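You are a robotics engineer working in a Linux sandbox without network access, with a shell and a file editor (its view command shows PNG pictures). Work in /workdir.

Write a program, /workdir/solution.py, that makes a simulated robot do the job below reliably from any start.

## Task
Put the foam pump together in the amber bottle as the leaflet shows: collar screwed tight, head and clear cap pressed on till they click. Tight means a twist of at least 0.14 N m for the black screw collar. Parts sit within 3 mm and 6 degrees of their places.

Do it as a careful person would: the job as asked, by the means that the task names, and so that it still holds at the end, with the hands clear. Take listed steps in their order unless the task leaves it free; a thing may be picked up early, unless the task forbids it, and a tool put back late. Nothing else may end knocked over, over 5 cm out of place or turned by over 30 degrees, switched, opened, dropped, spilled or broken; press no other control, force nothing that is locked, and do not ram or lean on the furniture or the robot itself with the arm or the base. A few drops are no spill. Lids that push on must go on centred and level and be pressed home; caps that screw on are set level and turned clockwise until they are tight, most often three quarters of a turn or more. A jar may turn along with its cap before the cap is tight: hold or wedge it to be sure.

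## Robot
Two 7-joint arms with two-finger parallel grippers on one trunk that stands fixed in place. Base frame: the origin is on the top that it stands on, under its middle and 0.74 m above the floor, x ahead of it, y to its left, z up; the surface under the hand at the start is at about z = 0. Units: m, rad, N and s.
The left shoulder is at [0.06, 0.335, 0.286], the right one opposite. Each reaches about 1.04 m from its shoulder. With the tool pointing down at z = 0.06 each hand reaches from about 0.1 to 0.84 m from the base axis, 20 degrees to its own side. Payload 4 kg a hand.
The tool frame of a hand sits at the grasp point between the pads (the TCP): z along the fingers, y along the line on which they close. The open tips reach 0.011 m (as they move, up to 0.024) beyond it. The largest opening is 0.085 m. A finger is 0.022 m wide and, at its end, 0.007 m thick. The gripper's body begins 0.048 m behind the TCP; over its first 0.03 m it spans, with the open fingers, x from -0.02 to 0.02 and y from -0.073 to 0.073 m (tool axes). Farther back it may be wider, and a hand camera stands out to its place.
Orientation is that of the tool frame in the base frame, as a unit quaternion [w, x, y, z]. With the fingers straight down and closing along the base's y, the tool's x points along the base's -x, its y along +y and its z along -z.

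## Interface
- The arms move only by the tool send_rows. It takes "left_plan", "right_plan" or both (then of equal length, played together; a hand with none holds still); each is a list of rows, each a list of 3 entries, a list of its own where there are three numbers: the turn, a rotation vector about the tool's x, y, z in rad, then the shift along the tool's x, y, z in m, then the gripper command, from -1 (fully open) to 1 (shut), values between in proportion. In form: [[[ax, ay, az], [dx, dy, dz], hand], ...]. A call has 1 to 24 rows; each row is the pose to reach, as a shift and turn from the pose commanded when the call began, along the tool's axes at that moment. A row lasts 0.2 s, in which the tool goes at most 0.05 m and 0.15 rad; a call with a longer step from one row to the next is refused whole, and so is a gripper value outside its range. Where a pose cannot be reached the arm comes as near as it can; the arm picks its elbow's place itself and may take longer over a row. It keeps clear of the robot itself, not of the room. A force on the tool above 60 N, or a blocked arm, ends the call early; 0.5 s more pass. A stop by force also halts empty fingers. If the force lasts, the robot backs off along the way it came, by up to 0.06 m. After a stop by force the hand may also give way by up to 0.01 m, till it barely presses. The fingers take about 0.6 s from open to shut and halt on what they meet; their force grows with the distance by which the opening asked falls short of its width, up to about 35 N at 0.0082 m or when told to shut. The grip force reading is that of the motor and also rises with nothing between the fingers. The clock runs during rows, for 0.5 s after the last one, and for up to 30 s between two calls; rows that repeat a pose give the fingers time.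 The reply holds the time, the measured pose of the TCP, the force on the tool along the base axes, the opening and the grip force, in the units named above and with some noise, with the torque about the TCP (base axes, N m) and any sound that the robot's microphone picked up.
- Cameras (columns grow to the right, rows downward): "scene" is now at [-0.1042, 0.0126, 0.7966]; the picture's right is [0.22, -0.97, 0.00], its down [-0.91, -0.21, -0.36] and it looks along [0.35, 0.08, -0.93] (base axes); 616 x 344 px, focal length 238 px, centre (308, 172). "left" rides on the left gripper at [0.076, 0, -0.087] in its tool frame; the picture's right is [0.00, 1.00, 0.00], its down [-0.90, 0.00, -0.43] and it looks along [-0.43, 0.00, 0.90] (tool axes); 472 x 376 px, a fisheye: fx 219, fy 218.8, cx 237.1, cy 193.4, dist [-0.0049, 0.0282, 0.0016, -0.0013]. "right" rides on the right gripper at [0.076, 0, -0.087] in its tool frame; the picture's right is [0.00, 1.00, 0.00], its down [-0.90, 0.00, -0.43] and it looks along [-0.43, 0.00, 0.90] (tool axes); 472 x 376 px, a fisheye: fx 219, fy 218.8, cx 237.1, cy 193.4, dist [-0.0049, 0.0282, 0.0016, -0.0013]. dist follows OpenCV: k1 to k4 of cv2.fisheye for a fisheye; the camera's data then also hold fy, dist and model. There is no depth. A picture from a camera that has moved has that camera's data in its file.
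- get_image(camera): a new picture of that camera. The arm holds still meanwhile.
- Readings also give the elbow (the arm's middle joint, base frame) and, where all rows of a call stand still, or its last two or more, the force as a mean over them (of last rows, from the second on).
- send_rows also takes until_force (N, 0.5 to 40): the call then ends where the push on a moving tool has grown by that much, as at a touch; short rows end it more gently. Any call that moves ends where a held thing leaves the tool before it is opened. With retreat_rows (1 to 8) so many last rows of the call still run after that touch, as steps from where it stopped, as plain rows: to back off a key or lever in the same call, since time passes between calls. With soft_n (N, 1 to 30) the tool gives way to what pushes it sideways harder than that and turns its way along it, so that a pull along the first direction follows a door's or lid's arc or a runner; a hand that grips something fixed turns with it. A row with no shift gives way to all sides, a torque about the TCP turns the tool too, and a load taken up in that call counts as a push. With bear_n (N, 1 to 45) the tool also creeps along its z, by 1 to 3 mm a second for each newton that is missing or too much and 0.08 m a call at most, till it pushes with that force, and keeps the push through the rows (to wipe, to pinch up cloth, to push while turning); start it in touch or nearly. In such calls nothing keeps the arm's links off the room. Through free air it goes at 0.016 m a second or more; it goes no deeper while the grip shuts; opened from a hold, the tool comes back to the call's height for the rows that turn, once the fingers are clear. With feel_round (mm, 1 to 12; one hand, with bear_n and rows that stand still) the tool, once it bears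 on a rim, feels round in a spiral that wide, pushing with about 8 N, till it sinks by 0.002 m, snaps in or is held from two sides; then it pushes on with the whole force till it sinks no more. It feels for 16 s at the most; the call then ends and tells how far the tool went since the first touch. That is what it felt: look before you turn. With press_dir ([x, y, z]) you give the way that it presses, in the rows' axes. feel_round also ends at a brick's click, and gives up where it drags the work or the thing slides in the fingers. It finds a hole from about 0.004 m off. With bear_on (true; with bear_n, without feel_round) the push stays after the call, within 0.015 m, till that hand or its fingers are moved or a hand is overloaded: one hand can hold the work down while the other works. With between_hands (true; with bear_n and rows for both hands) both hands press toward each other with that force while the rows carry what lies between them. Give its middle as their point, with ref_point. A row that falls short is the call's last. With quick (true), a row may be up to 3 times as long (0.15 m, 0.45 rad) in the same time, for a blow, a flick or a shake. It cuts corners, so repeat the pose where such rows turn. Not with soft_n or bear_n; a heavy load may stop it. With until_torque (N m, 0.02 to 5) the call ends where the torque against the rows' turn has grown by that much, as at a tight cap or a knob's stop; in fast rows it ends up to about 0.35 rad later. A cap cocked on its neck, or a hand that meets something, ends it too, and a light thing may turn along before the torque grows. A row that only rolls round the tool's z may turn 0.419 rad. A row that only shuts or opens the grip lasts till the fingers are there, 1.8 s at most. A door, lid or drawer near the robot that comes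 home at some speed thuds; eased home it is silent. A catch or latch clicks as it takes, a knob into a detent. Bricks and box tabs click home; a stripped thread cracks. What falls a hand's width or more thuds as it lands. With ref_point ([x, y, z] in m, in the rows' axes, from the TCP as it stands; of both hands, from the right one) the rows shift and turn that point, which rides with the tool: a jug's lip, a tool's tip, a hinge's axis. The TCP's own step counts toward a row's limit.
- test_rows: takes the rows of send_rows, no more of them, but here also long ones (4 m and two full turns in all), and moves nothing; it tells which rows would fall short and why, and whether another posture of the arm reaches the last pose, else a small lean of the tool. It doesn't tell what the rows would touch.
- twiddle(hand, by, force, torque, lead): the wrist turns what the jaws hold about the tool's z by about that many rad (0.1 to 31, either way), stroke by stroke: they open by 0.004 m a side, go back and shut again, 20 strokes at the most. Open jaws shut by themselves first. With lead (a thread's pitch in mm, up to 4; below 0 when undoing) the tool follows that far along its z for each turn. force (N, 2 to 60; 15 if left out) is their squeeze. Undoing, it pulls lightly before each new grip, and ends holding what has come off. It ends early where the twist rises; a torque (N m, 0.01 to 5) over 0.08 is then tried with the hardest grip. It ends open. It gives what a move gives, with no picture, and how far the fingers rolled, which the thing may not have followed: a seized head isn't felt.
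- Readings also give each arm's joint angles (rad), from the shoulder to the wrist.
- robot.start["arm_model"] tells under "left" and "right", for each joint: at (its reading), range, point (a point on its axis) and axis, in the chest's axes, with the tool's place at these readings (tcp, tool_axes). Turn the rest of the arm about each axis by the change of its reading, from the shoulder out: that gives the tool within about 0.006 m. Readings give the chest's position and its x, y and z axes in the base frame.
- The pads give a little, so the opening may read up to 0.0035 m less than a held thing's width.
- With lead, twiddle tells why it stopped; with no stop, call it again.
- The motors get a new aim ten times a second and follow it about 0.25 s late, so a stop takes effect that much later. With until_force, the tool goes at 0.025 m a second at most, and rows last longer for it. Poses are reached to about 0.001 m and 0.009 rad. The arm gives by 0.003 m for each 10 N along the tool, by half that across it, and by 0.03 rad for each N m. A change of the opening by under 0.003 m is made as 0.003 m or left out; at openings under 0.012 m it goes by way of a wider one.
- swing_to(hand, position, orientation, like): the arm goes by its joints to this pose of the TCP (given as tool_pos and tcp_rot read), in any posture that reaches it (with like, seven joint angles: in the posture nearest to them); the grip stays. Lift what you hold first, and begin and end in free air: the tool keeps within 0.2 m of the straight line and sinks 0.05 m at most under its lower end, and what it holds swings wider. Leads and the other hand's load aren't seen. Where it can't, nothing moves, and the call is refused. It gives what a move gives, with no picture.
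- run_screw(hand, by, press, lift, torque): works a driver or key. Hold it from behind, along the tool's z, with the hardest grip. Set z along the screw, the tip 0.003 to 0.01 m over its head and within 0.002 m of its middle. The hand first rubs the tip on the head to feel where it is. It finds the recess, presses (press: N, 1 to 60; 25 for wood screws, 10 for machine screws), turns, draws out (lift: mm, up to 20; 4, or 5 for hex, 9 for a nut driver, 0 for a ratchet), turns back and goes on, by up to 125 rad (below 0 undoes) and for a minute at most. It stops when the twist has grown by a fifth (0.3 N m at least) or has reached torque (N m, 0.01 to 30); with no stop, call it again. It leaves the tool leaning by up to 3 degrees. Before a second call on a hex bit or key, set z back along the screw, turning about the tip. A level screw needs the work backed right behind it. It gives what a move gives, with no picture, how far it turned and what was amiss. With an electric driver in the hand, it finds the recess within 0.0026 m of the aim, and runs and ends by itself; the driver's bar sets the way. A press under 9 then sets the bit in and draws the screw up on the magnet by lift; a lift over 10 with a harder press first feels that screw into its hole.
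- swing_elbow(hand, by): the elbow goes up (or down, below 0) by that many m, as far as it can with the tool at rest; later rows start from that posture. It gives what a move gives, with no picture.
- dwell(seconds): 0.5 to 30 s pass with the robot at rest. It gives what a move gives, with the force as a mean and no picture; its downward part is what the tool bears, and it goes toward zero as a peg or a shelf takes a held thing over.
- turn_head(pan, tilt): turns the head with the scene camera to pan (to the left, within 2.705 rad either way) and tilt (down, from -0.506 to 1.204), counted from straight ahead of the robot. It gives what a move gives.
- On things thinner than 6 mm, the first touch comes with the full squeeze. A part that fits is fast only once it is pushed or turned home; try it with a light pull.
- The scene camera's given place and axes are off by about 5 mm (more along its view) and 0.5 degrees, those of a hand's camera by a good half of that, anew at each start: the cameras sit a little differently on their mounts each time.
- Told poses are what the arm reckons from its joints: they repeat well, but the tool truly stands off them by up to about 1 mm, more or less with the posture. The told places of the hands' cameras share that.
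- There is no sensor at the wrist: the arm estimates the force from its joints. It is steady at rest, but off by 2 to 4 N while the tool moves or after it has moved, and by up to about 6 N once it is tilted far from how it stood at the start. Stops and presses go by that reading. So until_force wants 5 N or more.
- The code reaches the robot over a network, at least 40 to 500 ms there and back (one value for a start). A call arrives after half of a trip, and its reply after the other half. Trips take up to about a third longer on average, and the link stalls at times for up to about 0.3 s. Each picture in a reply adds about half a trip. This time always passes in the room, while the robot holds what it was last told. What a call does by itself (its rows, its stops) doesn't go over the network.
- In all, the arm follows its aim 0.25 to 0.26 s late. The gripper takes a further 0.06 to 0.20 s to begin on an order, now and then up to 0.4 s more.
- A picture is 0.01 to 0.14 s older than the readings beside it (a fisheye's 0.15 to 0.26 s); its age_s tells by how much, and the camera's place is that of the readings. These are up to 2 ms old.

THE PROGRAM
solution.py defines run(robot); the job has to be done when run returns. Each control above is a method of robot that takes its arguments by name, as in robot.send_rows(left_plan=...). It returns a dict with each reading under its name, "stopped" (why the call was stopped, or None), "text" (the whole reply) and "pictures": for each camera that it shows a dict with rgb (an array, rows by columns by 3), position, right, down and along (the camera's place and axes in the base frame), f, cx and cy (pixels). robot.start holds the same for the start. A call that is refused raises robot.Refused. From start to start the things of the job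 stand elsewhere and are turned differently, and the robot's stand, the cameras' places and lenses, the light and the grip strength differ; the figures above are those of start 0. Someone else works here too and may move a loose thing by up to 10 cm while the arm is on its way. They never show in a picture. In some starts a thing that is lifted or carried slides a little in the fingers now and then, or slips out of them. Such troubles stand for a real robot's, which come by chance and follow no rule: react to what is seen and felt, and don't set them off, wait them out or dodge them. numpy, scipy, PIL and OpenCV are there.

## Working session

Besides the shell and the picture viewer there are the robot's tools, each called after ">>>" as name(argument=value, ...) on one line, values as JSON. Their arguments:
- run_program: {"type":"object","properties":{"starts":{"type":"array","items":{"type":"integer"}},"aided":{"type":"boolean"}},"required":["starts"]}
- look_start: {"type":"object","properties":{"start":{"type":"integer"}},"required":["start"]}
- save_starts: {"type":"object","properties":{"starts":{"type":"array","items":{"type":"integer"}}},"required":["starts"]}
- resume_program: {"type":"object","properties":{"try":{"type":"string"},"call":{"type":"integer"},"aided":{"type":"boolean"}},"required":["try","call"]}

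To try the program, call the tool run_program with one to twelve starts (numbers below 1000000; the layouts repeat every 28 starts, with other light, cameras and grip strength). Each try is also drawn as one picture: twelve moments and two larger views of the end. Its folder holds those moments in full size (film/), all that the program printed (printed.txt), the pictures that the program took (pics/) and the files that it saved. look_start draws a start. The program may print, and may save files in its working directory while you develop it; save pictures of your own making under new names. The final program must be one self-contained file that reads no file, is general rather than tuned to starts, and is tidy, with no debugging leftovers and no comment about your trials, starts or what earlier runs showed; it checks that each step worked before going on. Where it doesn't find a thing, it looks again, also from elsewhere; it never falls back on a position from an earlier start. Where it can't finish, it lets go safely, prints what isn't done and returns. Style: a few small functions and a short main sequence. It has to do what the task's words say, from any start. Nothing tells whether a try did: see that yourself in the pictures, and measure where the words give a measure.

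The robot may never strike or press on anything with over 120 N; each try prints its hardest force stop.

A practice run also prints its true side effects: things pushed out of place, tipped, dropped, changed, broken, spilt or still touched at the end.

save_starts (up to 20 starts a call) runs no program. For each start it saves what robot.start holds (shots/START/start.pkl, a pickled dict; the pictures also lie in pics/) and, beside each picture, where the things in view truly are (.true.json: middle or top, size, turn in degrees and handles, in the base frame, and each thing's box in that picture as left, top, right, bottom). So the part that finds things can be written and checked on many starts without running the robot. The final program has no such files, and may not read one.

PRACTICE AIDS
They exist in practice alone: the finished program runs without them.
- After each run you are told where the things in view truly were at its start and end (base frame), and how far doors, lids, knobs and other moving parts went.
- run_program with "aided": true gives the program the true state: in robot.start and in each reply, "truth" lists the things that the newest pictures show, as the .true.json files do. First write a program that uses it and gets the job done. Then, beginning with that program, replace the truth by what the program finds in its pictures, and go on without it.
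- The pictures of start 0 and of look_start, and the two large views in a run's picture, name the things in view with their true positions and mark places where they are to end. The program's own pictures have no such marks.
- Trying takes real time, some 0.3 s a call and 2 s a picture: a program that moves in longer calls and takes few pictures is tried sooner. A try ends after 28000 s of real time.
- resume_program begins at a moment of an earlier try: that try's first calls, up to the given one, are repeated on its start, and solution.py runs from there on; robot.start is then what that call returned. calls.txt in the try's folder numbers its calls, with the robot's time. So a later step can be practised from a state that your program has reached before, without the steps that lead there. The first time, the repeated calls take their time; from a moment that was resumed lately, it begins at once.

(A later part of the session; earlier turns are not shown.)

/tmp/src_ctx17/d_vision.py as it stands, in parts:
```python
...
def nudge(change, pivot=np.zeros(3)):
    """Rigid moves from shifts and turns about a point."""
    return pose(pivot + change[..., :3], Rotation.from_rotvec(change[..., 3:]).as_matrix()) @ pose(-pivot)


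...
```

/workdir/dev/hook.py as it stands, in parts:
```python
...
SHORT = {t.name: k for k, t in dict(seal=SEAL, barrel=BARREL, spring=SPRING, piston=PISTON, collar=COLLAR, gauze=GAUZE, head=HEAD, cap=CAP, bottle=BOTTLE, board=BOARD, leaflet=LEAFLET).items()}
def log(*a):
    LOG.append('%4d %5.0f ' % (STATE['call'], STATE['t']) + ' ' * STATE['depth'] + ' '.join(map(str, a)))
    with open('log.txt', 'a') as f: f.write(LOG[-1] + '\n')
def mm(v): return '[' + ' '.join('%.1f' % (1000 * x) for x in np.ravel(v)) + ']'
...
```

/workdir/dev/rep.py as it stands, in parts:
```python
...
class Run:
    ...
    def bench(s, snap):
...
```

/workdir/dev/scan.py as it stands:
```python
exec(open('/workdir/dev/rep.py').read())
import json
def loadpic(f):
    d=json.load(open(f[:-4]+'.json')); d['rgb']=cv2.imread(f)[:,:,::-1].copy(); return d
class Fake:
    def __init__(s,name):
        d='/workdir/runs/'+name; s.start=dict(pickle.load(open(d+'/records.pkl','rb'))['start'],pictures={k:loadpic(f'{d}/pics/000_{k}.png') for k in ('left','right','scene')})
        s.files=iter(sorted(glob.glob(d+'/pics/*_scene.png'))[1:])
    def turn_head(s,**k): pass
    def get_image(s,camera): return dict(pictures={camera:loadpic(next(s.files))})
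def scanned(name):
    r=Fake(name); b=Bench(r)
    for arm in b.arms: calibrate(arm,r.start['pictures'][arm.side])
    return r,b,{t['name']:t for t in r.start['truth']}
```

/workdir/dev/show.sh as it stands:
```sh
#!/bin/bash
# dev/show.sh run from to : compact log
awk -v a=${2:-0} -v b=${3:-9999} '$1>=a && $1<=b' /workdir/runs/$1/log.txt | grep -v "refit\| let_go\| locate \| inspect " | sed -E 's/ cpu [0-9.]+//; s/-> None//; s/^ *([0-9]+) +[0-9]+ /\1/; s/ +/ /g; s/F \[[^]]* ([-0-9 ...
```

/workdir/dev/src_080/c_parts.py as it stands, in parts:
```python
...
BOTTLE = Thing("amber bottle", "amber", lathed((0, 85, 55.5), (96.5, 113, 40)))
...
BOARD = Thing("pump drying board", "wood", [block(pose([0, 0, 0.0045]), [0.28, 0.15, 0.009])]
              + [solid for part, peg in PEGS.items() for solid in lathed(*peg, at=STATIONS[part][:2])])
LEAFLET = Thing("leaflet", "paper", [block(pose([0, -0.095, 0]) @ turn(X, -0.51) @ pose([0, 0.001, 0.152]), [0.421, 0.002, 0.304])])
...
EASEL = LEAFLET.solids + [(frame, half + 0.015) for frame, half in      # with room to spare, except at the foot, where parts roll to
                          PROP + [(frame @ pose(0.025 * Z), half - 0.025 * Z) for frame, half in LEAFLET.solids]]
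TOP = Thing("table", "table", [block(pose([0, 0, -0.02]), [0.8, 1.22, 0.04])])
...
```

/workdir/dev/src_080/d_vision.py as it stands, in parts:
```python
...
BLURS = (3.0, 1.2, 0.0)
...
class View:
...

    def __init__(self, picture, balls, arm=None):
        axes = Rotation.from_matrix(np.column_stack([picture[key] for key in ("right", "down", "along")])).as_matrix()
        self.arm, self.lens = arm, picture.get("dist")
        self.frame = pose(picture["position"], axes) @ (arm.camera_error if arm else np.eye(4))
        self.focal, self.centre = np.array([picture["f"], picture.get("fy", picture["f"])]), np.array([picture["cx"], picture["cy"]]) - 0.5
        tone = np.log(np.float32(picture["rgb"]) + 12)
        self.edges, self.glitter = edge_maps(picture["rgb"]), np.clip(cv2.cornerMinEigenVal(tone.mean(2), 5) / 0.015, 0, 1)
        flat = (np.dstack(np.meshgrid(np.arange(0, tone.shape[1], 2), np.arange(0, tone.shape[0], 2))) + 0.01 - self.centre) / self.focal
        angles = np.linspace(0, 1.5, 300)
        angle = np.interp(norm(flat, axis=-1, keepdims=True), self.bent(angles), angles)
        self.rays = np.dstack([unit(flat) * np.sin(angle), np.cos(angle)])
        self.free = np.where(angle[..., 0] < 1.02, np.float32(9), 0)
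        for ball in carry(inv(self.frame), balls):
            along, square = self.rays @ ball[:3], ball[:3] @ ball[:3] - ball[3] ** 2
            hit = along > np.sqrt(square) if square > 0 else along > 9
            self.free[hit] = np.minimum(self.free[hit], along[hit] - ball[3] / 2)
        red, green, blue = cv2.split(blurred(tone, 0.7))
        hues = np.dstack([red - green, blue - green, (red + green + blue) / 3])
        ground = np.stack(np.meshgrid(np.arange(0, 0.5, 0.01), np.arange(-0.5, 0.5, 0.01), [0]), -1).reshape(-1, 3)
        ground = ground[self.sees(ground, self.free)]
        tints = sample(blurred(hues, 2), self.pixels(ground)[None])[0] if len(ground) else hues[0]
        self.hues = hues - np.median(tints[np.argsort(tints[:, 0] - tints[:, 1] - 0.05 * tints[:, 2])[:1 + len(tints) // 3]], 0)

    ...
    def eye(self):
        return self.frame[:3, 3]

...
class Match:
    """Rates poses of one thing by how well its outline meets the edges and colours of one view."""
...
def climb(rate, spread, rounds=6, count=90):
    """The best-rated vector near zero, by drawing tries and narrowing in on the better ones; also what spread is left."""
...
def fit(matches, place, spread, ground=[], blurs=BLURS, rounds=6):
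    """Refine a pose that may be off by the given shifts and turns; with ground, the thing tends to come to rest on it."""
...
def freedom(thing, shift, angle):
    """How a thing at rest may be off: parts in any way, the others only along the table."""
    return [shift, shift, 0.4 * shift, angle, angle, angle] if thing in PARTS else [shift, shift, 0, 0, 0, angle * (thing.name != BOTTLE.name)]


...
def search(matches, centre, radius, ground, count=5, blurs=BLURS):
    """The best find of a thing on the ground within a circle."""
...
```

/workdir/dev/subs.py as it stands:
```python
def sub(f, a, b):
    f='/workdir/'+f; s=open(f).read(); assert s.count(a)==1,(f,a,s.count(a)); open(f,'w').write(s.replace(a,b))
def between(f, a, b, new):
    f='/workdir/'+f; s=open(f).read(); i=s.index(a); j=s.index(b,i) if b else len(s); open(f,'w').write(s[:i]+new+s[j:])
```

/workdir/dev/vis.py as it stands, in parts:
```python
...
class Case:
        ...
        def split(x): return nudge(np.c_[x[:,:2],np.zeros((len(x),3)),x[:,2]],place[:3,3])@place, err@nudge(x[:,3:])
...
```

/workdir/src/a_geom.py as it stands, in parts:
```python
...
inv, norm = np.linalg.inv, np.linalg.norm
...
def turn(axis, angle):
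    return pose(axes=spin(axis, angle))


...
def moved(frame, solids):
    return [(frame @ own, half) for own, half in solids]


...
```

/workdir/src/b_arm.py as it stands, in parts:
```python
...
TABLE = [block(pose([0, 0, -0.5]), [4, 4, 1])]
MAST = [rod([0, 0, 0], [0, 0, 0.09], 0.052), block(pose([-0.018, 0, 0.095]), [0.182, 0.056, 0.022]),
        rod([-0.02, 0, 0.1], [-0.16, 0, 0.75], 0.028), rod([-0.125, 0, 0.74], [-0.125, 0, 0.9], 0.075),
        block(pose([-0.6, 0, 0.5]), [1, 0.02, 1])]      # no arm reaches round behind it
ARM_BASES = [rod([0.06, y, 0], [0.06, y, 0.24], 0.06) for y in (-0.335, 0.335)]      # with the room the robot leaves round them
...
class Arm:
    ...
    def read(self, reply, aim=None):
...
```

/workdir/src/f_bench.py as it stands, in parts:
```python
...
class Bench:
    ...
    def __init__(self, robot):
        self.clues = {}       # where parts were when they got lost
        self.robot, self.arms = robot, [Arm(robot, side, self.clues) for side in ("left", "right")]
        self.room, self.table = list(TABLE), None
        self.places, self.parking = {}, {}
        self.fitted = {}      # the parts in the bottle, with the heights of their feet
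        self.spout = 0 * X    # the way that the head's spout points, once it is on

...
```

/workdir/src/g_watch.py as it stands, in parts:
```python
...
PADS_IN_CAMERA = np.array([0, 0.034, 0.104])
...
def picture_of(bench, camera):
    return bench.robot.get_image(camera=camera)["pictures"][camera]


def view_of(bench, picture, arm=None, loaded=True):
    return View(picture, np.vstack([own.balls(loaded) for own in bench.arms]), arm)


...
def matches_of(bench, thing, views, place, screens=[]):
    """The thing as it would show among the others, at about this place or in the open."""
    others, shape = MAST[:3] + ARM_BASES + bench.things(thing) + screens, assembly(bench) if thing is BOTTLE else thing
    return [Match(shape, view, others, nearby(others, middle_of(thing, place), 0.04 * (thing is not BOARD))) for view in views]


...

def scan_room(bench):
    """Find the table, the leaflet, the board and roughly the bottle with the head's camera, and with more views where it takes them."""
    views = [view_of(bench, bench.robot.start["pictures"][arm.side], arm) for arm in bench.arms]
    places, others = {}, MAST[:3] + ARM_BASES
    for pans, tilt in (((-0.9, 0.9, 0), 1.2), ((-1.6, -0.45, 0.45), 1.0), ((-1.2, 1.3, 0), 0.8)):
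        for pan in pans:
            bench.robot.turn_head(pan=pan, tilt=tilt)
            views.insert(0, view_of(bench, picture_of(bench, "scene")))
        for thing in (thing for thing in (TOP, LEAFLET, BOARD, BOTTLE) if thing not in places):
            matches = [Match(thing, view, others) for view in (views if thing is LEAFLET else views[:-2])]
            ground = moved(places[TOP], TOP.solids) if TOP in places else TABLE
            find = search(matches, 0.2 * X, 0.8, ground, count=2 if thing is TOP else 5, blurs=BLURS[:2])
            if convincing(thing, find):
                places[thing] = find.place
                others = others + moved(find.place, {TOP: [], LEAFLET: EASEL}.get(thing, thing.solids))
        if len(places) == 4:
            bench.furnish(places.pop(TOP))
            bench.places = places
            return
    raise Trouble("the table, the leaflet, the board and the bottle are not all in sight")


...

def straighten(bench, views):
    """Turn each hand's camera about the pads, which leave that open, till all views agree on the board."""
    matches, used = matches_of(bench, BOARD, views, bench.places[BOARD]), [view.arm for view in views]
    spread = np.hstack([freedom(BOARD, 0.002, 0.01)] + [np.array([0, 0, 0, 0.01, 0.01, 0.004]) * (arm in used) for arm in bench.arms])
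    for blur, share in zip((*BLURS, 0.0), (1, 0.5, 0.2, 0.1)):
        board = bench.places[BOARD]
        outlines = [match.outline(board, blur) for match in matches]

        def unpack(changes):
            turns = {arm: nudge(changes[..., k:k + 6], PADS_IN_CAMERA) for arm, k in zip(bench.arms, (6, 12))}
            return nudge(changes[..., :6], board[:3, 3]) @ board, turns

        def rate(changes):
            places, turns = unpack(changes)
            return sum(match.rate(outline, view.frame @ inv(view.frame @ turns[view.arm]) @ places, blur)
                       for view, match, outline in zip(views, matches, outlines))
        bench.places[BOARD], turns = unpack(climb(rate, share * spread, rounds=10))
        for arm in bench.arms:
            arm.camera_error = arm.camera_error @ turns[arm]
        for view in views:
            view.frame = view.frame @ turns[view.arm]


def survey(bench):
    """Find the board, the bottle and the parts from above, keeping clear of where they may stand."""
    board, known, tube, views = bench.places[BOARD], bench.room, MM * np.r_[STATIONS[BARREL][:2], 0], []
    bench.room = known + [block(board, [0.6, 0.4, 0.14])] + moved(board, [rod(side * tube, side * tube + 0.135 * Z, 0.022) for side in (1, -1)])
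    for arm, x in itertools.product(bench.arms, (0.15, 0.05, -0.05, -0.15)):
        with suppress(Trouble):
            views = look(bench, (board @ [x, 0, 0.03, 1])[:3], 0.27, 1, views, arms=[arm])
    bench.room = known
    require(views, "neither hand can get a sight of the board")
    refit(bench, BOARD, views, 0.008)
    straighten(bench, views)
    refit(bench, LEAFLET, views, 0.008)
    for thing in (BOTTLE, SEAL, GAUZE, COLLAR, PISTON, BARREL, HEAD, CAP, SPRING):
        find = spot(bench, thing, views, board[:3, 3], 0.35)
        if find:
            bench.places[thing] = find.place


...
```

View /tmp/m.png

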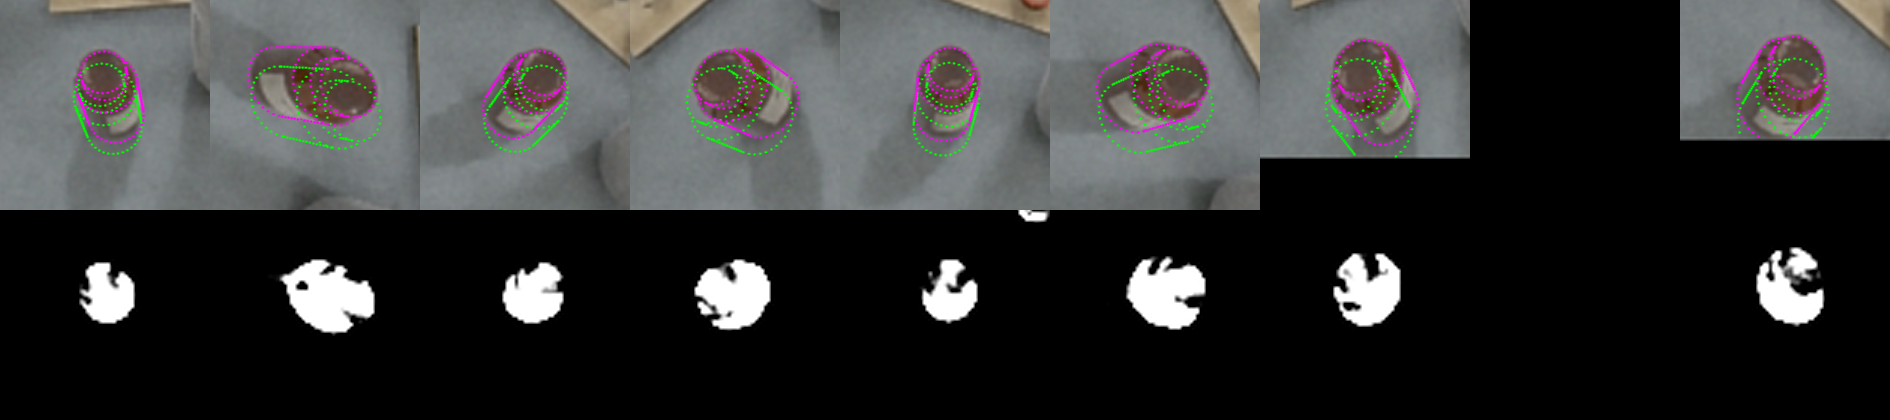

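```bash
cd /workdir; cat > /tmp/s2.py <<'E'
exec(open('/workdir/dev/scan.py').read())
def alone(matches, thing, place):
    fs=[fit([m],place,freedom(thing,0.008,0.02),blurs=BLURS[:2]) for m in matches]
    return sum(f.score for f in fs)/(20+sum(f.length for f in fs))
for name in sys.argv[1:]:
    r,b,T=scanned(name); views=[view_of(b,picture_of(b,'scene')) for _ in range(3)]
    others=MAST[:3]+ARM_BASES; s=name
    f=search([Match(TOP,v,others) for v in views],.2*X,.8,TABLE,count=2,blurs=BLURS[:2]); ground=moved(f.place,TOP.solids); s+=' top %.2f'%f.quality
    for thing in (LEAFLET,BOARD,BOTTLE):
        ms=[Match(thing,v,others) for v in views]; f=search(ms,.2*X,.8,ground,blurs=BLURS[:2]); t=T.get(thing.name)
        s+=' | %s %.2f %.2f err %s'%(SHORT[thing],f.quality,alone(ms,thing,f.place),t and '%.0f'%(1000*norm((f.place[:3,3]-t['centre'])[:2])))
        others=others+moved(f.place,{LEAFLET:EASEL}.get(thing,thing.solids))
        if thing is not LEAFLET:
            ms=[Match(thing,v,others+[(fr,h+.02) for fr,h in moved(f.place,thing.solids)]) for v in views]; g=search(ms,.2*X,.8,ground,blurs=BLURS[:2])
            s+=' false %.2f %.2f'%(g.quality,alone(ms,thing,g.place) if g.length else 0)
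    print(s,flush=True)
E
(ulimit -v 2000000; export OMP_NUM_THREADS=1 OPENBLAS_NUM_THREADS=1; timeout 170 python3 /tmp/s2.py 082_start318 $(ls runs | grep -E '^082_start2') > /tmp/o1 2>&1 & timeout 170 python3 /tmp/s2.py $(ls runs | grep -E '^081_') > /tmp/o2 2>&1; wait); cat /tmp/o1 /tmp/o2
```

```text
Traceback (most recent call last):
  File "/tmp/s2.py", line 11, in <module>
    s+=' | %s %.2f %.2f err %s'%(SHORT[thing],f.quality,alone(ms,thing,f.place),t and '%.0f'%(1000*norm((f.place[:3,3]-t['centre'])[:2])))
                                 ~~~~~^^^^^^^
KeyError: Thing(name='leaflet', colour='paper', solids=[(array([[ 1.   ,  0.   ,  0.   ,  0.   ],
       [ 0.   ,  0.873,  0.488, -0.02 ],
       [ 0.   , -0.488,  0.873,  0.132],
       [ 0.   ,  0.   ,  0.   ,  1.   ]]), array([0.21 , 0.001, 0.152]))], holes=(), bands=(), seat=0.0, proud=0.0, catch=0.0, drop=0.0, sinks=0.0, stuck=0.008, rest=90.0)
Traceback (most recent call last):
  File "/tmp/s2.py", line 11, in <module>
    s+=' | %s %.2f %.2f err %s'%(SHORT[thing],f.quality,alone(ms,thing,f.place),t and '%.0f'%(1000*norm((f.place[:3,3]-t['centre'])[:2])))
                                 ~~~~~^^^^^^^
KeyError: Thing(name='leaflet', colour='paper', solids=[(array([[ 1.   ,  0.   ,  0.   ,  0.   ],
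       [ 0.   ,  0.873,  0.488, -0.02 ],
       [ 0.   , -0.488,  0.873,  0.132],
       [ 0.   ,  0.   ,  0.   ,  1.   ]]), array([0.21 , 0.001, 0.152]))], holes=(), bands=(), seat=0.0, proud=0.0, catch=0.0, drop=0.0, sinks=0.0, stuck=0.008, rest=90.0)
```

```bash
cd /workdir; dev/show.sh 082_start261 385 620 170 | awk '!/move (left|right) touch 6.0 False/ || NR%6==0' | head -70; echo; dev/show.sh 082_start256 598 670 170 | head -40; echo;  dev/show.sh 082_start242 363 397 170
```

```text
385 confirm bottle -> q0.23/1069 [3.1 0.5 -0.5] tilt 0/0
385 label err -1.0 calls 2 angle 0.3 head-bottle -1 bottle -51 piston -104 head [0.154, -0.229, 0.161] tilt 1
385 point_spout -> q0.22/1061 q0.22/2032 q0.22/3067 q0.25/704 q0.24/1754 q0.23/1069 head-bottle -1 bottle -51 piston -104 head [0.154, -0.229, 0.161] tilt 1
385add cap 
390 spot cap -> True q0.32/496 [2.4 2.3 -0.5] tilt 0/0
390 pick cap left w46.3 g0.2 tilt -15 vert 15 h 26 op 9
391 grip left [64.3] -> [64.8] gf 0.1 Fz 1.5
394 confirm cap -> q0.48/247 [1.7 1.2 -0.5] tilt 0/0
396 move left touch 6.0 True at [365.6 -378.7 45.9] short [0.2 0.1 -0.2] Fz 2.3 w [64.8]
397 grip left [41.8] -> [45.2] gf 10.4 Fz 1.8
398 put left 
399 STOP swing_to stopped (left hand): the held thing left the tool; the commanded pose is now the measured one
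399 SLID cap [-3.4 -75.0 92.4] up in tool [ 0.161 0.009 -0.987] tilt 90 w 0.042 in swing_to
399 STOPPED swing left [-1.885 -1.216 -2.47 0.597 -0.777 1.223 0.597] [-1.912 -0.97 -2.337 0.725 -0.558 1.615 2.208] [[ 0.366 -0.379 0.087]
399 TROUBLE it slipped out of the fingers
399recover 
405 spot bottle -> True q0.16/2010 [2.0 0.8 -0.5] tilt 0/0
405add cap 
410 spot cap -> True q0.33/473 [-0.3 0.7 -0.5] tilt 91/90
410 pick cap right w46.3 g0.5 tilt 90 vert 1 h 30 op 9
411 grip right [64.3] -> [64.8] gf 0.0 Fz -1.
417 confirm cap -> q0.17/326 [-0.0 -2.5 -0.5] tilt 91/90
419 move right touch 6.0 True at [445.6 -369.1 35.0] short [-0.1 0.1 0.0] Fz 0. w [64.8]
420 grip right [41.8] -> [45.6] gf 12.6 Fz 0.3
421 put right 
426 watchers right -> 
428 check_hold right -> q0.16/656 [-0.5 -0.1 1.8] tilt 0/178
428 confirm bottle -> q0.16/1780 [0.2 0.9 -0.5] tilt 0/0
433 check_hold right -> q0.21/576 [0.9 -0.4 1.4] tilt 0/180
433 confirm bottle -> q0.16/1957 [0.4 0.3 -0.5] tilt 0/0
447 move right touch 6.0 False at [161.7 -231.6 206.3] short [-4.3 -2.3 47.8] Fz -0.4 w [44.8]
452 SLID cap [-1.8 -0.0 -1.7] up in tool [-1. -0.001 0. ] tilt 178 w 0.0448 in send_rows
456 check_hold right -> q0.19/558 [0.3 -0.8 1.3] tilt 0/178
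456 confirm bottle -> q0.20/1891 [1.5 -0.2 -0.5] tilt 0/0
458 move right touch 6.0 False at [163.5 -231.4 206.0] short [-4.1 -2.2 48.7] Fz 1.3 w [44.8]
468 SLID cap [-1.9 -0.3 1.1] up in tool [-1. 0. 0.] tilt 178 w 0.0445 in send_rows
473 move right touch 6.0 False at [162.1 -232.3 204.3] short [-4.9 -2.0 47.0] Fz 1.1 w [44.5]
491 move right touch 6.0 False at [164.0 -228.6 203.9] short [-4.9 -2.0 46.6] Fz 1.6 w [44.5]
509 move right touch 6.0 False at [164.7 -229.9 203.7] short [-5.5 -3.3 46.4] Fz -0.7 w [44.5]
527 move right touch 6.0 False at [159.9 -230.0 202.7] short [-5.1 -3.4 45.4] Fz 0.8 w [44.5]
536 SLID cap [-2.2 0.8 -0.1] up in tool [-1. 0. 0.] tilt 177 w 0.0445 in send_rows
542 move right touch 6.0 False at [163.9 -231.0 202.7] short [-6.0 -3.1 45.4] Fz -1.8 w [44.5]
544 TROUBLE it does not go in
544recover 
544 set_down right 
548 move right touch 6.0 True at [523.4 -324.1 34.1] short [0.7 0.3 2.2] Fz 2.7 w [44.5]
550 grip right [64.3] -> [64.8] gf 0.0 Fz -0.6
557 spot bottle -> True q0.20/1699 [0.4 0.0 -0.5] tilt 0/0
557add cap 
563 spot cap -> True q0.35/495 [1.0 0.1 -0.5] tilt 90/90
563 pick cap right w46.3 g0.4 tilt 75 vert 15 h 26 op 9
564 grip right [64.3] -> [64.8] gf 0.1 Fz -1.9
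566 confirm cap -> q0.34/324 [0.1 0.0 -0.5] tilt 90/90
568 move right touch 6.0 True at [524.9 -321.4 34.3] short [-0.7 -0.4 -0.3] Fz -0.4 w [64.8]
569 grip right [41.8] -> [45.2] gf 12.7 Fz -0.9
570 put right 
574 watchers right -> 
576 check_hold right -> q0.29/582 [1.0 -0.0 -1.5] tilt 0/0
576 confirm bottle -> q0.20/1751 [-0.1 -0.2 -0.5] tilt 0/0
578 move right touch 6.0 True at [168.0 -228.8 159.0] short [-0.3 -0.3 0.4] Fz 1. w [46.0]
580 grip right [64.3] -> [64.4] gf 0.0 Fz -1.1
586 confirm bottle -> q0.24/1295 [0.3 -1.1 -0.5] tilt 0/0
586 spot_fitted cap -> q0.24/623 [0.1 -1.1 -0.9] tilt 1/0 true [0.158, -0.227, 0.157]
586 press_home cap 
587 grip left [0.0] -> [0.0] gf 28.2 Fz 1.4
592 confirm bottle -> q0.31/540 [1.1 -0.2 -0.5] tilt 0/0
599 move left touch None True at [159.4 -227.6 210.5] short [0.3 -0.4 -0.3] Fz 3.1 w [0.0]
600 move left touch None True at [159.2 -227.4 208.7] short [0.1 -0.2 -0.1] Fz 3.1 w [0.0]
601 move left touch None True at [159.6 -227.6 207.6] short [0.5 -0.4 0.8] Fz 5.2 w [0.0]
602 move left touch None True at [159.4 -227.0 207.7] short [0.7 -0.3 2.9] Fz 7.9 w [0.0]

598 confirm bottle -> q0.18/2045 [-0.4 0.6 -0.5] tilt 0/0
598 label err 0.0 calls 7 angle -0.9 head-bottle 2 bottle -42 piston -130 head [0.172, -0.238, 0.161] tilt 0
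598 point_spout -> q0.20/1003 q0.19/2046 q0.19/3040 q0.23/848 q0.18/1742 q0.21/1021 q0.19/2001 q0.17/2994 q0.19/854 q0.19/1752 q0.22/1053 q0.19/2088 q0.20/3122 q0.19/843 
598add cap 
603 spot cap -> True q0.25/570 [1.2 -1.5 -0.5] tilt 0/0
603 pick cap left w46.3 g0.2 tilt -15 vert 15 h 24 op 9
604 grip left [64.3] -> [64.7] gf 0.0 Fz 0.3
610 confirm cap -> q0.46/248 [-1.2 -0.0 -0.5] tilt 0/0
612 move left touch 6.0 True at [350.5 -382.8 44.1] short [-0.5 0.4 -0.0] Fz 1.3 w [64.7]
613 grip left [41.8] -> [45.6] gf 15.4 Fz 0.4
614 put left 
618 watchers left -> 
620 check_hold left -> q0.22/594 [0.3 -0.4 -0.5] tilt 0/0
620 confirm bottle -> q0.24/1021 [-2.0 -1.1 -0.5] tilt 0/0
622 move left touch 6.0 False at [174.9 -237.3 168.7] short [-0.4 0.1 5.4] Fz 0.5 w [47.2]
625 check_hold left -> q0.31/564 [0.1 -0.8 0.4] tilt 0/0
625 confirm bottle -> q0.34/512 [-0.2 -1.4 -0.5] tilt 0/0
627 move left touch 6.0 False at [177.2 -238.3 165.0] short [-0.2 -0.1 1.5] Fz 1.5 w [47.2]
629 grip left [64.3] -> [64.4] gf 0.0 Fz 1.4
638 confirm bottle -> q0.26/1285 [0.0 0.9 -0.5] tilt 0/0
638 spot_fitted cap -> q0.31/618 [0.8 0.8 -1.1] tilt 1/0 true [0.173, -0.237, 0.157]
638 press_home cap 
639 grip left [0.0] -> [0.0] gf 27.6 Fz 0.5
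642 confirm bottle -> q0.29/535 [-1.1 -0.7 -0.5] tilt 0/0
652 move left touch None True at [173.1 -237.8 207.2] short [0.2 -0.1 2.4] Fz 6. w [0.0]
653 move left touch None True at [173.3 -237.9 207.2] short [0.5 -0.5 4.4] Fz 7.4 w [0.0]
654 move left touch None True at [173.0 -237.5 207.1] short [0.7 -0.6 6.3] Fz 9.3 w [0.0]
655 move left touch None True at [172.9 -237.7 206.9] short [0.6 -0.7 8.1] Fz 12. w [0.0]
656 heard snap
656 move left touch None True at [172.8 -236.9 206.1] short [0.5 -0.2 9.3] Fz 14.6 w [0.0]
667 confirm bottle -> q0.32/1277 [-0.5 0.6 -0.5] tilt 0/0
667 spot_fitted cap -> q0.34/610 [-0.7 0.7 -0.8] tilt 1/0 true [0.174, -0.237, 0.156]
667withdraw 
669END

363 confirm bottle -> q0.20/2037 [-0.3 1.3 -0.5] tilt 0/0
363 label err -1.0 calls 5 angle 85.0 head-bottle -87 bottle -67 piston -25 head [0.193, 0.177, 0.161] tilt 1
364 grip right [42.0] -> [42.4] gf 0.1 Fz -0.4
367 confirm bottle -> q0.19/847 [-0.0 1.5 -0.5] tilt 0/0
369 move right touch 6.0 True at [194.6 174.8 186.9] short [-0.4 0.3 -0.2] Fz 0.1 w [42.4]
370 grip right [21.0] -> [24.3] gf 17.9 Fz 0.3
371 STOP send_rows stopped in row 3 (right hand): the torque grew by the amount asked; the commanded pose is now the measured one
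371 move right touch None False at [194.8 174.9 187.3] short [-0.2 0.4 0.2] Fz 1.2 w [24.3]
372 grip right [42.0] -> [41.6] gf 0.1 Fz 1.
373 swivel -> q0.19/847 85.0 head-bottle -74 bottle -67 piston -13 head [0.192, 0.176, 0.161] tilt 1
377 confirm bottle -> q0.20/1713 [-0.6 1.3 -0.5] tilt 0/0
377 spot_fitted head -> q0.37/459 [-0.0 1.2 -0.5] tilt 1/1 true [0.192, 0.176, 0.161]
379 confirm bottle -> q0.18/1033 [-1.5 1.4 -0.5] tilt 0/0
379 label err -0.0 calls 2 angle 74.6 head-bottle -74 bottle -67 piston -13 head [0.192, 0.176, 0.161] tilt 1
380 grip right [42.0] -> [41.6] gf 0.0 Fz 0.2
383 confirm bottle -> q0.18/844 [-0.0 1.3 -0.5] tilt 0/0
385 move right touch 6.0 True at [194.9 174.5 186.9] short [-0.1 0.2 -0.2] Fz 1.6 w [41.6]
386 grip right [21.0] -> [24.3] gf 19.1 Fz 1.8
390 grip right [42.0] -> [41.6] gf 0.1 Fz 0.5
391 swivel -> q0.18/844 74.6 head-bottle -4 bottle -62 piston 62 head [0.193, 0.172, 0.161] tilt 1
395 confirm bottle -> q0.20/1666 [-0.2 1.3 -0.5] tilt 0/0
395 spot_fitted head -> q0.37/460 [-0.6 0.2 -0.5] tilt 2/1 true [0.193, 0.172, 0.161]
397 confirm bottle -> q0.18/1032 [-0.7 1.6 -0.5] tilt 0/0
397 label err 0.0 calls 2 angle 5.5 head-bottle -4 bottle -62 piston 62 head [0.193, 0.172, 0.161] tilt 1
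```

```bash
cd /workdir; sed -i 's/SHORT\[thing\]/SHORT[thing.name]/' /tmp/s2.py; (ulimit -v 2000000; export OMP_NUM_THREADS=1 OPENBLAS_NUM_THREADS=1; timeout 170 python3 /tmp/s2.py 082_start318 $(ls runs | grep -E '^082_start2') > /tmp/o1 2>&1 & timeout 170 python3 /tmp/s2.py $(ls runs | grep -E '^081_') > /tmp/o2 2>&1; wait); cat /tmp/o1 /tmp/o2
```

```text
082_start318 top 0.75 | leaflet 0.58 1.20 err 20 | board 0.17 0.41 err 20 false 0.03 0.03 | bottle 0.06 0.26 err 11 false -0.12 -0.01
082_start234 top 0.98 | leaflet 0.82 1.10 err 3 | board 0.27 0.33 err 4 false 0.11 0.23 | bottle 0.23 0.31 err 7 false -0.03 -0.00
082_start236 top 0.93 | leaflet 0.82 0.95 err 9 | board 0.29 0.38 err 8 false 0.15 0.14 | bottle 0.27 0.33 err 7 false -0.08 -0.03
082_start239 top 0.70 | leaflet 0.76 1.15 err 10 | board 0.18 0.35 err 13 false 0.05 0.23 | bottle 0.17 0.25 err 13 false -0.09 -0.05
082_start241 top 0.79 | leaflet 0.74 0.87 err 6 | board 0.39 0.48 err 4 false 0.06 0.12 | bottle 0.32 0.37 err 5 false 0.23 0.27
082_start242 top 0.67 | leaflet 0.83 0.90 err 8 | board 0.38 0.41 err None false 0.11 0.11 | bottle 0.31 0.34 err 10 false 0.28 0.32
082_start243 top 0.88 | leaflet 0.84 0.93 err 6 | board 0.34 0.38 err 4 false 0.10 0.10 | bottle 0.32 0.36 err 3 false 0.08 0.14
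081_start228 top 0.94 | leaflet 0.99 1.06 err 3 | board 0.24 0.28 err 4 false 0.21 0.24 | bottle 0.31 0.34 err 5 false 0.09 0.09
081_start229 top 0.74 | leaflet 0.72 0.85 err 11 | board 0.22 0.33 err 14 false 0.16 0.20 | bottle 0.23 0.32 err 13 false -0.02 -0.01
081_start230 top 0.80 | leaflet 0.75 0.77 err 7 | board 0.35 0.38 err 5 false 0.15 0.16 | bottle 0.29 0.37 err 2 false -0.08 -0.07
081_start231 top 0.86 | leaflet 0.80 0.85 err 1 | board 0.42 0.43 err None false 0.14 0.15 | bottle 0.35 0.36 err 4 false 0.35 0.35
081_start232 top 0.76 | leaflet 0.76 0.93 err 6 | board 0.27 0.41 err 7 false 0.06 0.14 | bottle 0.27 0.36 err 7 false 0.21 0.24
081_start233 top 0.92 | leaflet 0.99 1.14 err 1 | board 0.32 0.40 err 4 false 0.18 0.24 | bottle 0.25 0.31 err 5 false 0.03 0.03
081_start235 top 0.89 | leaflet 0.94 1.04 err 3 | board 0.29 0.31 err 4 false 0.04 0.02 | bottle 0.30 0.32 err 1 false -0.06 0.00
```

```bash
cd /workdir; dev/show.sh 082_start239 295 440 170 | grep -v 'move \(left\|right\) touch 6.0 True' | head -60; echo; dev/show.sh 082_start243 345 420 170 | awk '!/move (left|right) touch 6.0 False/ || NR%4==0' | head -40; dev/show.sh 082_start243 505 545 170
```

```text
295 grip right [27.0] -> [26.8] gf 0.0 Fz -0.6
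299 swing astray right [ 0.154 0.244 -0.555 2.012 0.129 1.417 1.363] [ 0.363 -0.044 0.013 2.2 -0.294 1.242 -1.776] got [ 0.159 -0.04 -0.176 2.194 -0.302 1.248 -1.756]
300 confirm bottle -> q0.22/1644 [-0.5 -0.4 -0.5] tilt 0/0
300 spot_fitted gauze -> q0.26/151 [-0.7 -1.4 -0.5] tilt 1/0 true [0.164, -0.221, 0.16]
300add head 
305 spot head -> True q0.24/241 [-1.5 -3.2 -3.5] tilt 91/90
305 pick head right w20.5 g1.3 tilt -90 vert 1 h 0 op 6
306 grip right [32.5] -> [32.8] gf 0.1 Fz -1.8
309 confirm head -> q0.29/177 [-1.8 -3.9 -3.5] tilt 91/90
312 grip right [17.5] -> [19.6] gf 17.2 Fz -0.6
313 STOP send_rows stopped in row 6 (right hand): the held thing left the tool; the commanded pose is now the measured one
313 TROUBLE it slipped out of the fingers
313recover 
314 swing astray right [-0.447 0.419 0.009 2.276 -0.005 0.468 0.202] [-0.842 -0.053 -0.116 2.301 -0.298 0.393 0.259] got [-0.691 -0.059 0.026 2.307 -0.264 0.387 0.22 ]
320 spot bottle -> True q0.19/1613 [-0.5 -0.3 -0.5] tilt 0/0
324 confirm bottle -> q0.20/1650 [-0.6 -0.4 -0.5] tilt 0/0
324 spot_fitted gauze -> q0.27/152 [-0.4 -0.9 0.9] tilt 3/0 true [0.164, -0.221, 0.16]
324add head 
330 spot head -> True q0.21/572 [-2.6 -0.3 0.0] tilt 180/180
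330 pick head right w24.0 g1.9 tilt 120 vert 60 h 14 op 9
331 grip right [42.0] -> [42.4] gf 0.0 Fz -0.5
333 confirm head -> q0.27/267 [-1.5 -0.5 0.0] tilt 180/180
336 grip right [21.0] -> [24.1] gf 18.5 Fz 0.
337 STOP send_rows stopped in row 4 (right hand): the held thing left the tool; the commanded pose is now the measured one
337 TROUBLE it slipped out of the fingers
337recover 
338 TRUTH moved head [0.347, -0.466, 0.037] -> [0.225, -0.493, 0.071] tilt 161
339 TRUTH moved head [0.225, -0.493, 0.071] -> [0.258, -0.235, 0.128] tilt 152
341 TRUTH moved head [0.258, -0.235, 0.128] -> [0.234, -0.235, 0.164] tilt 126
343 spot bottle -> True q0.18/1931 [-0.2 -0.2 -0.5] tilt 0/0
344 TRUTH moved head [0.234, -0.235, 0.164] -> [0.228, -0.275, 0.181] tilt 134
346 TRUTH moved head [0.228, -0.276, 0.181] -> [0.232, -0.212, 0.207] tilt 123
347 confirm bottle -> q0.18/1648 [-0.7 -0.5 -0.5] tilt 0/0
347 spot_fitted gauze -> q0.28/151 [-0.2 -1.0 -0.0] tilt 4/0 true [0.164, -0.221, 0.16]
347add head 
348 TRUTH moved head [0.232, -0.212, 0.207] -> [0.336, -0.522, 0.125] tilt 114
350 TRUTH moved head [0.336, -0.521, 0.125] -> [0.308, -0.565, 0.078] tilt 155
352 spot head -> False q0.06/252 [-4.3 -18.1 -63.0] tilt 0/154
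353 TRUTH moved head [0.307, -0.565, 0.078] -> [0.274, -0.612, 0.147] tilt 147
355 TRUTH moved head [0.273, -0.613, 0.147] -> [0.428, -0.567, 0.182] tilt 125
356 spot head -> False q0.02/267 [-188.8 -0.2 -166.3] tilt 86/125
357 TRUTH moved head [0.428, -0.567, 0.181] -> [0.298, -0.379, 0.167] tilt 142
359 TRUTH moved head [0.297, -0.379, 0.167] -> [0.277, -0.479, 0.15] tilt 123
360 spot head -> True q0.14/139 [109.0 93.7 -133.7] tilt 90/123
361 TRUTH moved head [0.277, -0.479, 0.15] -> [0.363, -0.417, 0.125] tilt 112
363 TRUTH moved head [0.363, -0.417, 0.125] -> [0.323, -0.448, 0.142] tilt 123
364 TRUTH moved head [0.323, -0.448, 0.142] -> [0.3, -0.493, 0.104] tilt 147
365 TRUTH moved head [0.3, -0.493, 0.104] -> [0.347, -0.475, 0.06] tilt 164
367 spot head -> False q0.05/238 [22.4 91.1 -36.0] tilt 0/164
368 TRUTH moved head [0.347, -0.475, 0.06] -> [0.444, -0.539, 0.141] tilt 160
369 TRUTH moved head [0.444, -0.539, 0.141] -> [0.553, -0.347, 0.245] tilt 147
370 TRUTH moved head [0.553, -0.347, 0.245] -> [0.533, -0.396, 0.182] tilt 128
372 TRUTH moved head [0.533, -0.396, 0.182] -> [0.484, -0.47, 0.133] tilt 156
373 spot head -> True q0.17/225 [-46.1 281.2 -122.4] tilt 90/156
374 TRUTH moved head [0.484, -0.47, 0.133] -> [0.482, -0.247, 0.099] tilt 126
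376 TRUTH moved head [0.482, -0.248, 0.099] -> [0.397, -0.237, 0.11] tilt 131
378 spot head -> True q0.15/256 [35.8 57.6 -91.5] tilt 66/131
379 TRUTH moved head [0.397, -0.237, 0.11] -> [0.422, -0.244, 0.107] tilt 124
381 TRUTH moved head [0.422, -0.244, 0.107] -> [0.377, -0.191, 0.114] tilt 123
383 spot head -> True q0.15/531 [64.3 0.7 -99.3] tilt 84/123

348 grip left [27.0] -> [26.9] gf 0.0 Fz 1.1
355 confirm bottle -> q0.23/1674 [0.4 -0.0 -0.5] tilt 0/0
355 spot_fitted gauze -> q0.29/156 [0.3 -0.2 1.2] tilt 1/0 true [0.197, 0.148, 0.16]
355add head 
360 spot head -> True q0.35/347 [1.0 -0.5 -0.4] tilt 90/88
360 pick head left w20.5 g2.7 tilt -90 vert 15 h 0 op 9
361 grip left [38.5] -> [38.7] gf 0.0 Fz 0.5
365 confirm head -> q0.41/235 [0.6 0.0 -0.4] tilt 90/88
367 move left touch 6.0 True at [54.7 -170.2 31.0] short [-0.0 0.6 -0.6] Fz 1.1 w [38.7]
368 grip left [17.5] -> [20.5] gf 16.0 Fz 1.3
369 put left 
374 watchers left -> 
376 check_hold left -> q0.24/474 [0.4 -1.3 -4.7] tilt 4/2
376 confirm bottle -> q0.20/987 [-1.9 -1.0 -0.5] tilt 0/0
378 move left touch 6.0 True at [202.5 168.0 160.0] short [-0.4 -0.4 0.9] Fz 4.7 w [20.5]
379 SLID head [2.1 0.8 2.2] up in tool [ 0.999 0.002 -0.053] tilt 10 w 0.0205 in send_rows
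379 move left touch 18.0 True at [201.3 167.2 154.4] short [-1.2 -0.8 5.4] Fz 15.7 w [20.5]
381 grip left [38.5] -> [38.4] gf 0.1 Fz 1.8
392 confirm bottle -> q0.15/1680 [-0.8 -1.7 -0.5] tilt 0/0
392 spot_fitted head -> q0.34/508 [0.1 -1.2 -2.4] tilt 9/9 true [0.198, 0.145, 0.17]
396 confirm bottle -> q0.18/3441 [-0.3 -1.6 -0.5] tilt 0/0
396 spot_fitted head -> q0.35/988 [0.6 -1.0 -2.8] tilt 7/9 true [0.198, 0.145, 0.17]
396 TROUBLE it is not in its place
396recover 
401 spot bottle -> True q0.28/1173 [-0.1 -1.2 -0.5] tilt 0/0
405 confirm bottle -> q0.14/1758 [-1.4 -1.9 -0.5] tilt 0/0
405 spot_fitted head -> q0.31/510 [-0.1 -1.3 -1.9] tilt 8/9 true [0.198, 0.145, 0.17]
410 confirm bottle -> q0.17/3525 [-0.5 -2.0 -0.5] tilt 0/0
410 spot_fitted head -> q0.29/1005 [0.7 -1.1 -2.7] tilt 9/9 true [0.198, 0.145, 0.17]
410 pick head right w24.0 g0.5 tilt -0 vert 9 h 8 op 9
411 grip right [42.0] -> [41.9] gf 0.1 Fz -1.1
413 confirm head -> q0.33/244 [0.6 -1.3 -2.7] tilt 9/9
415 move right touch 6.0 True at [194.2 144.5 174.1] short [-0.9 0.6 -0.2] Fz -0.6 w [41.9]
416 grip right [21.0] -> [24.0] gf 16.9 Fz -0.4
505 confirm bottle -> q0.15/2019 [1.8 0.4 -0.5] tilt 0/0
505 label err 4.0 calls 5 angle 1.5 head-bottle 0 bottle -125 piston -144 head [0.194, 0.151, 0.161] tilt 1
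505 point_spout -> q0.18/984 q0.21/2031 q0.20/3076 q0.21/856 q0.18/1685 q0.20/1036 q0.15/2019 head-bottle 0 bottle -125 piston -144 head [0.194, 0.151, 0.161] tilt 1
505add cap 
512 spot cap -> True q0.31/449 [4.5 3.9 -4.6] tilt 10/0
512 pick cap left w46.3 g0.2 tilt -15 vert 6 h 40 op 9
513 grip left [64.3] -> [64.6] gf 0.1 Fz 0.1
516 confirm cap -> q0.29/222 [4.3 4.4 -4.6] tilt 10/0
518 move left touch 6.0 True at [194.6 -121.0 55.8] short [-0.3 -0.0 -0.4] Fz 2.3 w [64.6]
519 grip left [41.8] -> [45.4] gf 16.1 Fz 2.5
520 put left 
525 watchers left -> 
527 check_hold left -> q0.24/546 [1.0 -0.2 -0.9] tilt 9/9
527 confirm bottle -> q0.26/800 [1.6 -0.2 -0.5] tilt 0/0
528 TROUBLE it has turned in the fingers
528recover 
538 spot bottle -> True q0.14/2156 [1.7 -0.0 -0.5] tilt 0/0
538add cap 
538 put left 
541 watchers left -> 
543 check_hold left -> q0.19/535 [0.4 0.0 -1.6] tilt 0/0
543 confirm bottle -> q0.23/1237 [0.3 -0.1 -0.5] tilt 0/0
545 move left touch 6.0 True at [199.9 147.6 176.7] short [-0.2 0.3 0.4] Fz 2.4 w [47.4]
```

```bash
cd /workdir; rm -rf /tmp/src_082; cp -r src /tmp/src_082; python3 - <<'E'
import sys; sys.path.insert(0,'dev')
from subs import *
between('src/g_watch.py', 'def straighten(', 'def survey(', '')
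sub('src/g_watch.py', 'def scan_room(bench):', '''def straighten(matches, place, shift, pivot, leeway):
    """Move each camera on its mount, about a point that it sees right, till all views agree on a thing; give the thing's place."""
    views = [match.view for match in matches]
    mounts = list(dict.fromkeys(view.mount for view in views))
    spread = np.hstack([freedom(BOARD, shift, 0.01)] + [leeway] * len(mounts))
    for blur, share in zip((*BLURS, 0.0), (1, 0.5, 0.2, 0.1)):
        outlines = [match.outline(place, blur) for match in matches]

        def unpack(changes):
            own, *others = np.split(changes, 1 + len(mounts), -1)
            return nudge(own, place[:3, 3]) @ place, {mount: nudge(change, pivot) for mount, change in zip(mounts, others)}

        def rate(changes):
            places, errors = unpack(changes)
            return sum(match.rate(outline, view.frame @ inv(view.frame @ errors[view.mount]) @ places, blur)
                       for view, match, outline in zip(views, matches, outlines))
        place, errors = unpack(climb(rate, share * spread, rounds=10))
        for mount in mounts:
            mount.camera_error = mount.camera_error @ errors[mount]
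        for view in views:
            view.frame = view.frame @ errors[view.mount]
    return place


def scan_room(bench):''')
sub('src/g_watch.py', '''    straighten(bench, views)
''', '''    board = bench.places[BOARD]
    bench.places[BOARD] = straighten(matches_of(bench, BOARD, views, board), board, 0.002, PADS_IN_CAMERA, [0, 0, 0, 0.01, 0.01, 0.004])
''')
sub('src/g_watch.py', '''                places[thing] = find.place
''', '''                if thing is TOP:
                    find.place = straighten(matches, find.place, 0.008, 0 * Z, [0, 0, 0.006, 0.01, 0.01, 0.006])
                places[thing] = find.place
''')
sub('src/g_watch.py', '''for own in bench.arms]), arm)''', '''for own in bench.arms]), arm or bench)''')
sub('src/d_vision.py', 'def __init__(self, picture, balls, arm=None):', 'def __init__(self, picture, balls, mount=None):')
sub('src/d_vision.py', 'self.arm, self.lens = arm, ', 'self.mount, self.lens = mount, ')
sub('src/d_vision.py', '(arm.camera_error if arm else np.eye(4))', '(mount.camera_error if mount else np.eye(4))')
sub('src/f_bench.py', '''        self.spout = 0 * X    # the way''', '''        self.camera_error = np.eye(4)      # of the head's camera
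        self.spout = 0 * X    # the way''')
E
grep -n '\.arm\b' src/*.py
cat > /tmp/s3.py <<'E'
exec(open('/workdir/dev/scan.py').read())
Q=[]; _c=convincing
def convincing(t,f): Q.append(f.quality); return _c(t,f)
for name in sys.argv[1:]:
    r,b,T=scanned(name); Q.clear(); t0=time.process_time()
    try: scan_room(b)
    except Exception as e: print(name,'FAIL',repr(e),np.array(Q)); continue
    tb=b.table[0][:2,3]; B=int(name.split('start')[1])%28 in (4,5,9,10,11,12,15); tt=(turn(Z,np.pi/4)@[.126,-.211,0,1])[:2] if B else [.336,.2]
    old=next(l for l in open(f'/workdir/runs/{name}/log.txt') if 'scan_room' in l).split('->')[1]
    import re; oe=['%.0f'%norm(np.array(x.split(),float)[:2]) for x in re.findall(r'\[([^]]*)\]',old)]
    print(name,np.array(Q).round(2),'cam',mm(b.camera_error[2,3]),np.degrees(Rotation.from_matrix(b.camera_error[:3,:3]).as_rotvec()).round(1),'table',mm(tb-tt),'err',*['%.0f'%(1000*norm((b.places[t][:3,3]-T[t.name]['centre'])[:2])) if t.name in T else '?' for t in (BOTTLE,BOARD,LEAFLET)],'old',*oe,'%.0fs'%(time.process_time()-t0),flush=True)
E
(ulimit -v 2000000; export OMP_NUM_THREADS=1 OPENBLAS_NUM_THREADS=1; timeout 150 python3 /tmp/s3.py 082_start318 $(ls runs | grep -E '^082_start2') > /tmp/o1 2>&1 & timeout 150 python3 /tmp/s3.py $(ls runs | grep -E '^081_') > /tmp/o2 2>&1; wait); cat /tmp/o1 /tmp/o2
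```

```text
082_start318 [0.75 1.01 0.39 0.27] cam [-7.2] [-0.8 -0.1  0.2] table [-6.3 17.2] err 1 4 4 old 15s
082_start234 [0.98 0.93 0.34 0.3 ] cam [0.7] [ 0.3 -0.  -0.5] table [-6.9 19.0] err 2 4 4 old 7 4 16s
082_start236 [0.93 0.79 0.36 0.32] cam [3.7] [-0.3  0.3 -0.2] table [-4.2 20.4] err 4 5 4 old 7 8 13s
082_start239 [0.7  0.97 0.36 0.26] cam [-2.7] [ 0.2  0.7 -0.2] table [-5.7 16.3] err 1 2 3 old 13 13 14s
082_start241 [0.79 0.94 0.48 0.36] cam [2.9] [ 0.2  0.3 -0.1] table [-4.0 6.6] err 1 2 2 old 5 3 17s
082_start242 [0.67 0.93 0.42 0.35] cam [-6.6] [ 0.4  0.1 -0.1] table [-4.7 3.9] err 4 ? 1 old 10 15s
082_start243 [0.88 0.89 0.39 0.37] cam [-2.5] [-0.2 -0.  -0.1] table [-2.9 6.4] err 1 1 1 old 3 4 16s
082_start256 [0.9  0.95 0.34 0.37] cam [-5.4] [-0.5 -0.  -0.3] table [-8.8 20.6] err 3 3 4 old 6 6 13s
082_start261 [0.95 0.99 0.42 0.24] cam [-4.8] [ 0.  -0.2  0.2] table [-7.9 14.6] err 5 4 2 old 4 4 13s
081_start228 [0.94 0.91 0.29 0.34] cam [-2.3] [ 0.3 -0.1 -0.4] table [-5.5 21.4] err 5 8 6 old 5 4 15s
081_start229 [0.74 0.87 0.32 0.29] cam [15.0] [-0.  -0.3  0.2] table [-5.8 14.6] err 3 4 2 old 14 14 15s
081_start230 [0.8  0.93 0.38 0.37] cam [9.7] [ 0.1 -0.2  0.1] table [-1.0 3.6] err 3 2 0 old 2 5 16s
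081_start231 [0.86 0.97 0.43 0.36] cam [2.0] [ 0.1 -0.2  0. ] table [-3.4 5.8] err 3 ? 0 old 4 15s
081_start232 [0.76 0.91 0.42 0.36] cam [-1.6] [0.5 0.4 0. ] table [-2.2 5.5] err 1 1 2 old 7 7 15s
081_start233 [0.92 0.94 0.41 0.31] cam [1.5] [0.4 0.1 0. ] table [-6.2 16.0] err 1 3 2 old 5 4 13s
081_start235 [0.89 0.91 0.32 0.33] cam [-6.5] [ 0.  -0.1  0.1] table [-5.3 16.8] err 2 5 3 old 1 4 13s
081_start237 [0.82 1.04 0.36 0.37] cam [7.0] [0.1 0.  0.1] table [-2.1 4.7] err 2 0 1 old 3 1 15s
081_start238 [0.65 0.96 0.37 0.36] cam [1.9] [ 0.8 -0.2  0. ] table [-5.0 6.8] err 3 1 1 old 13 10 14s
```

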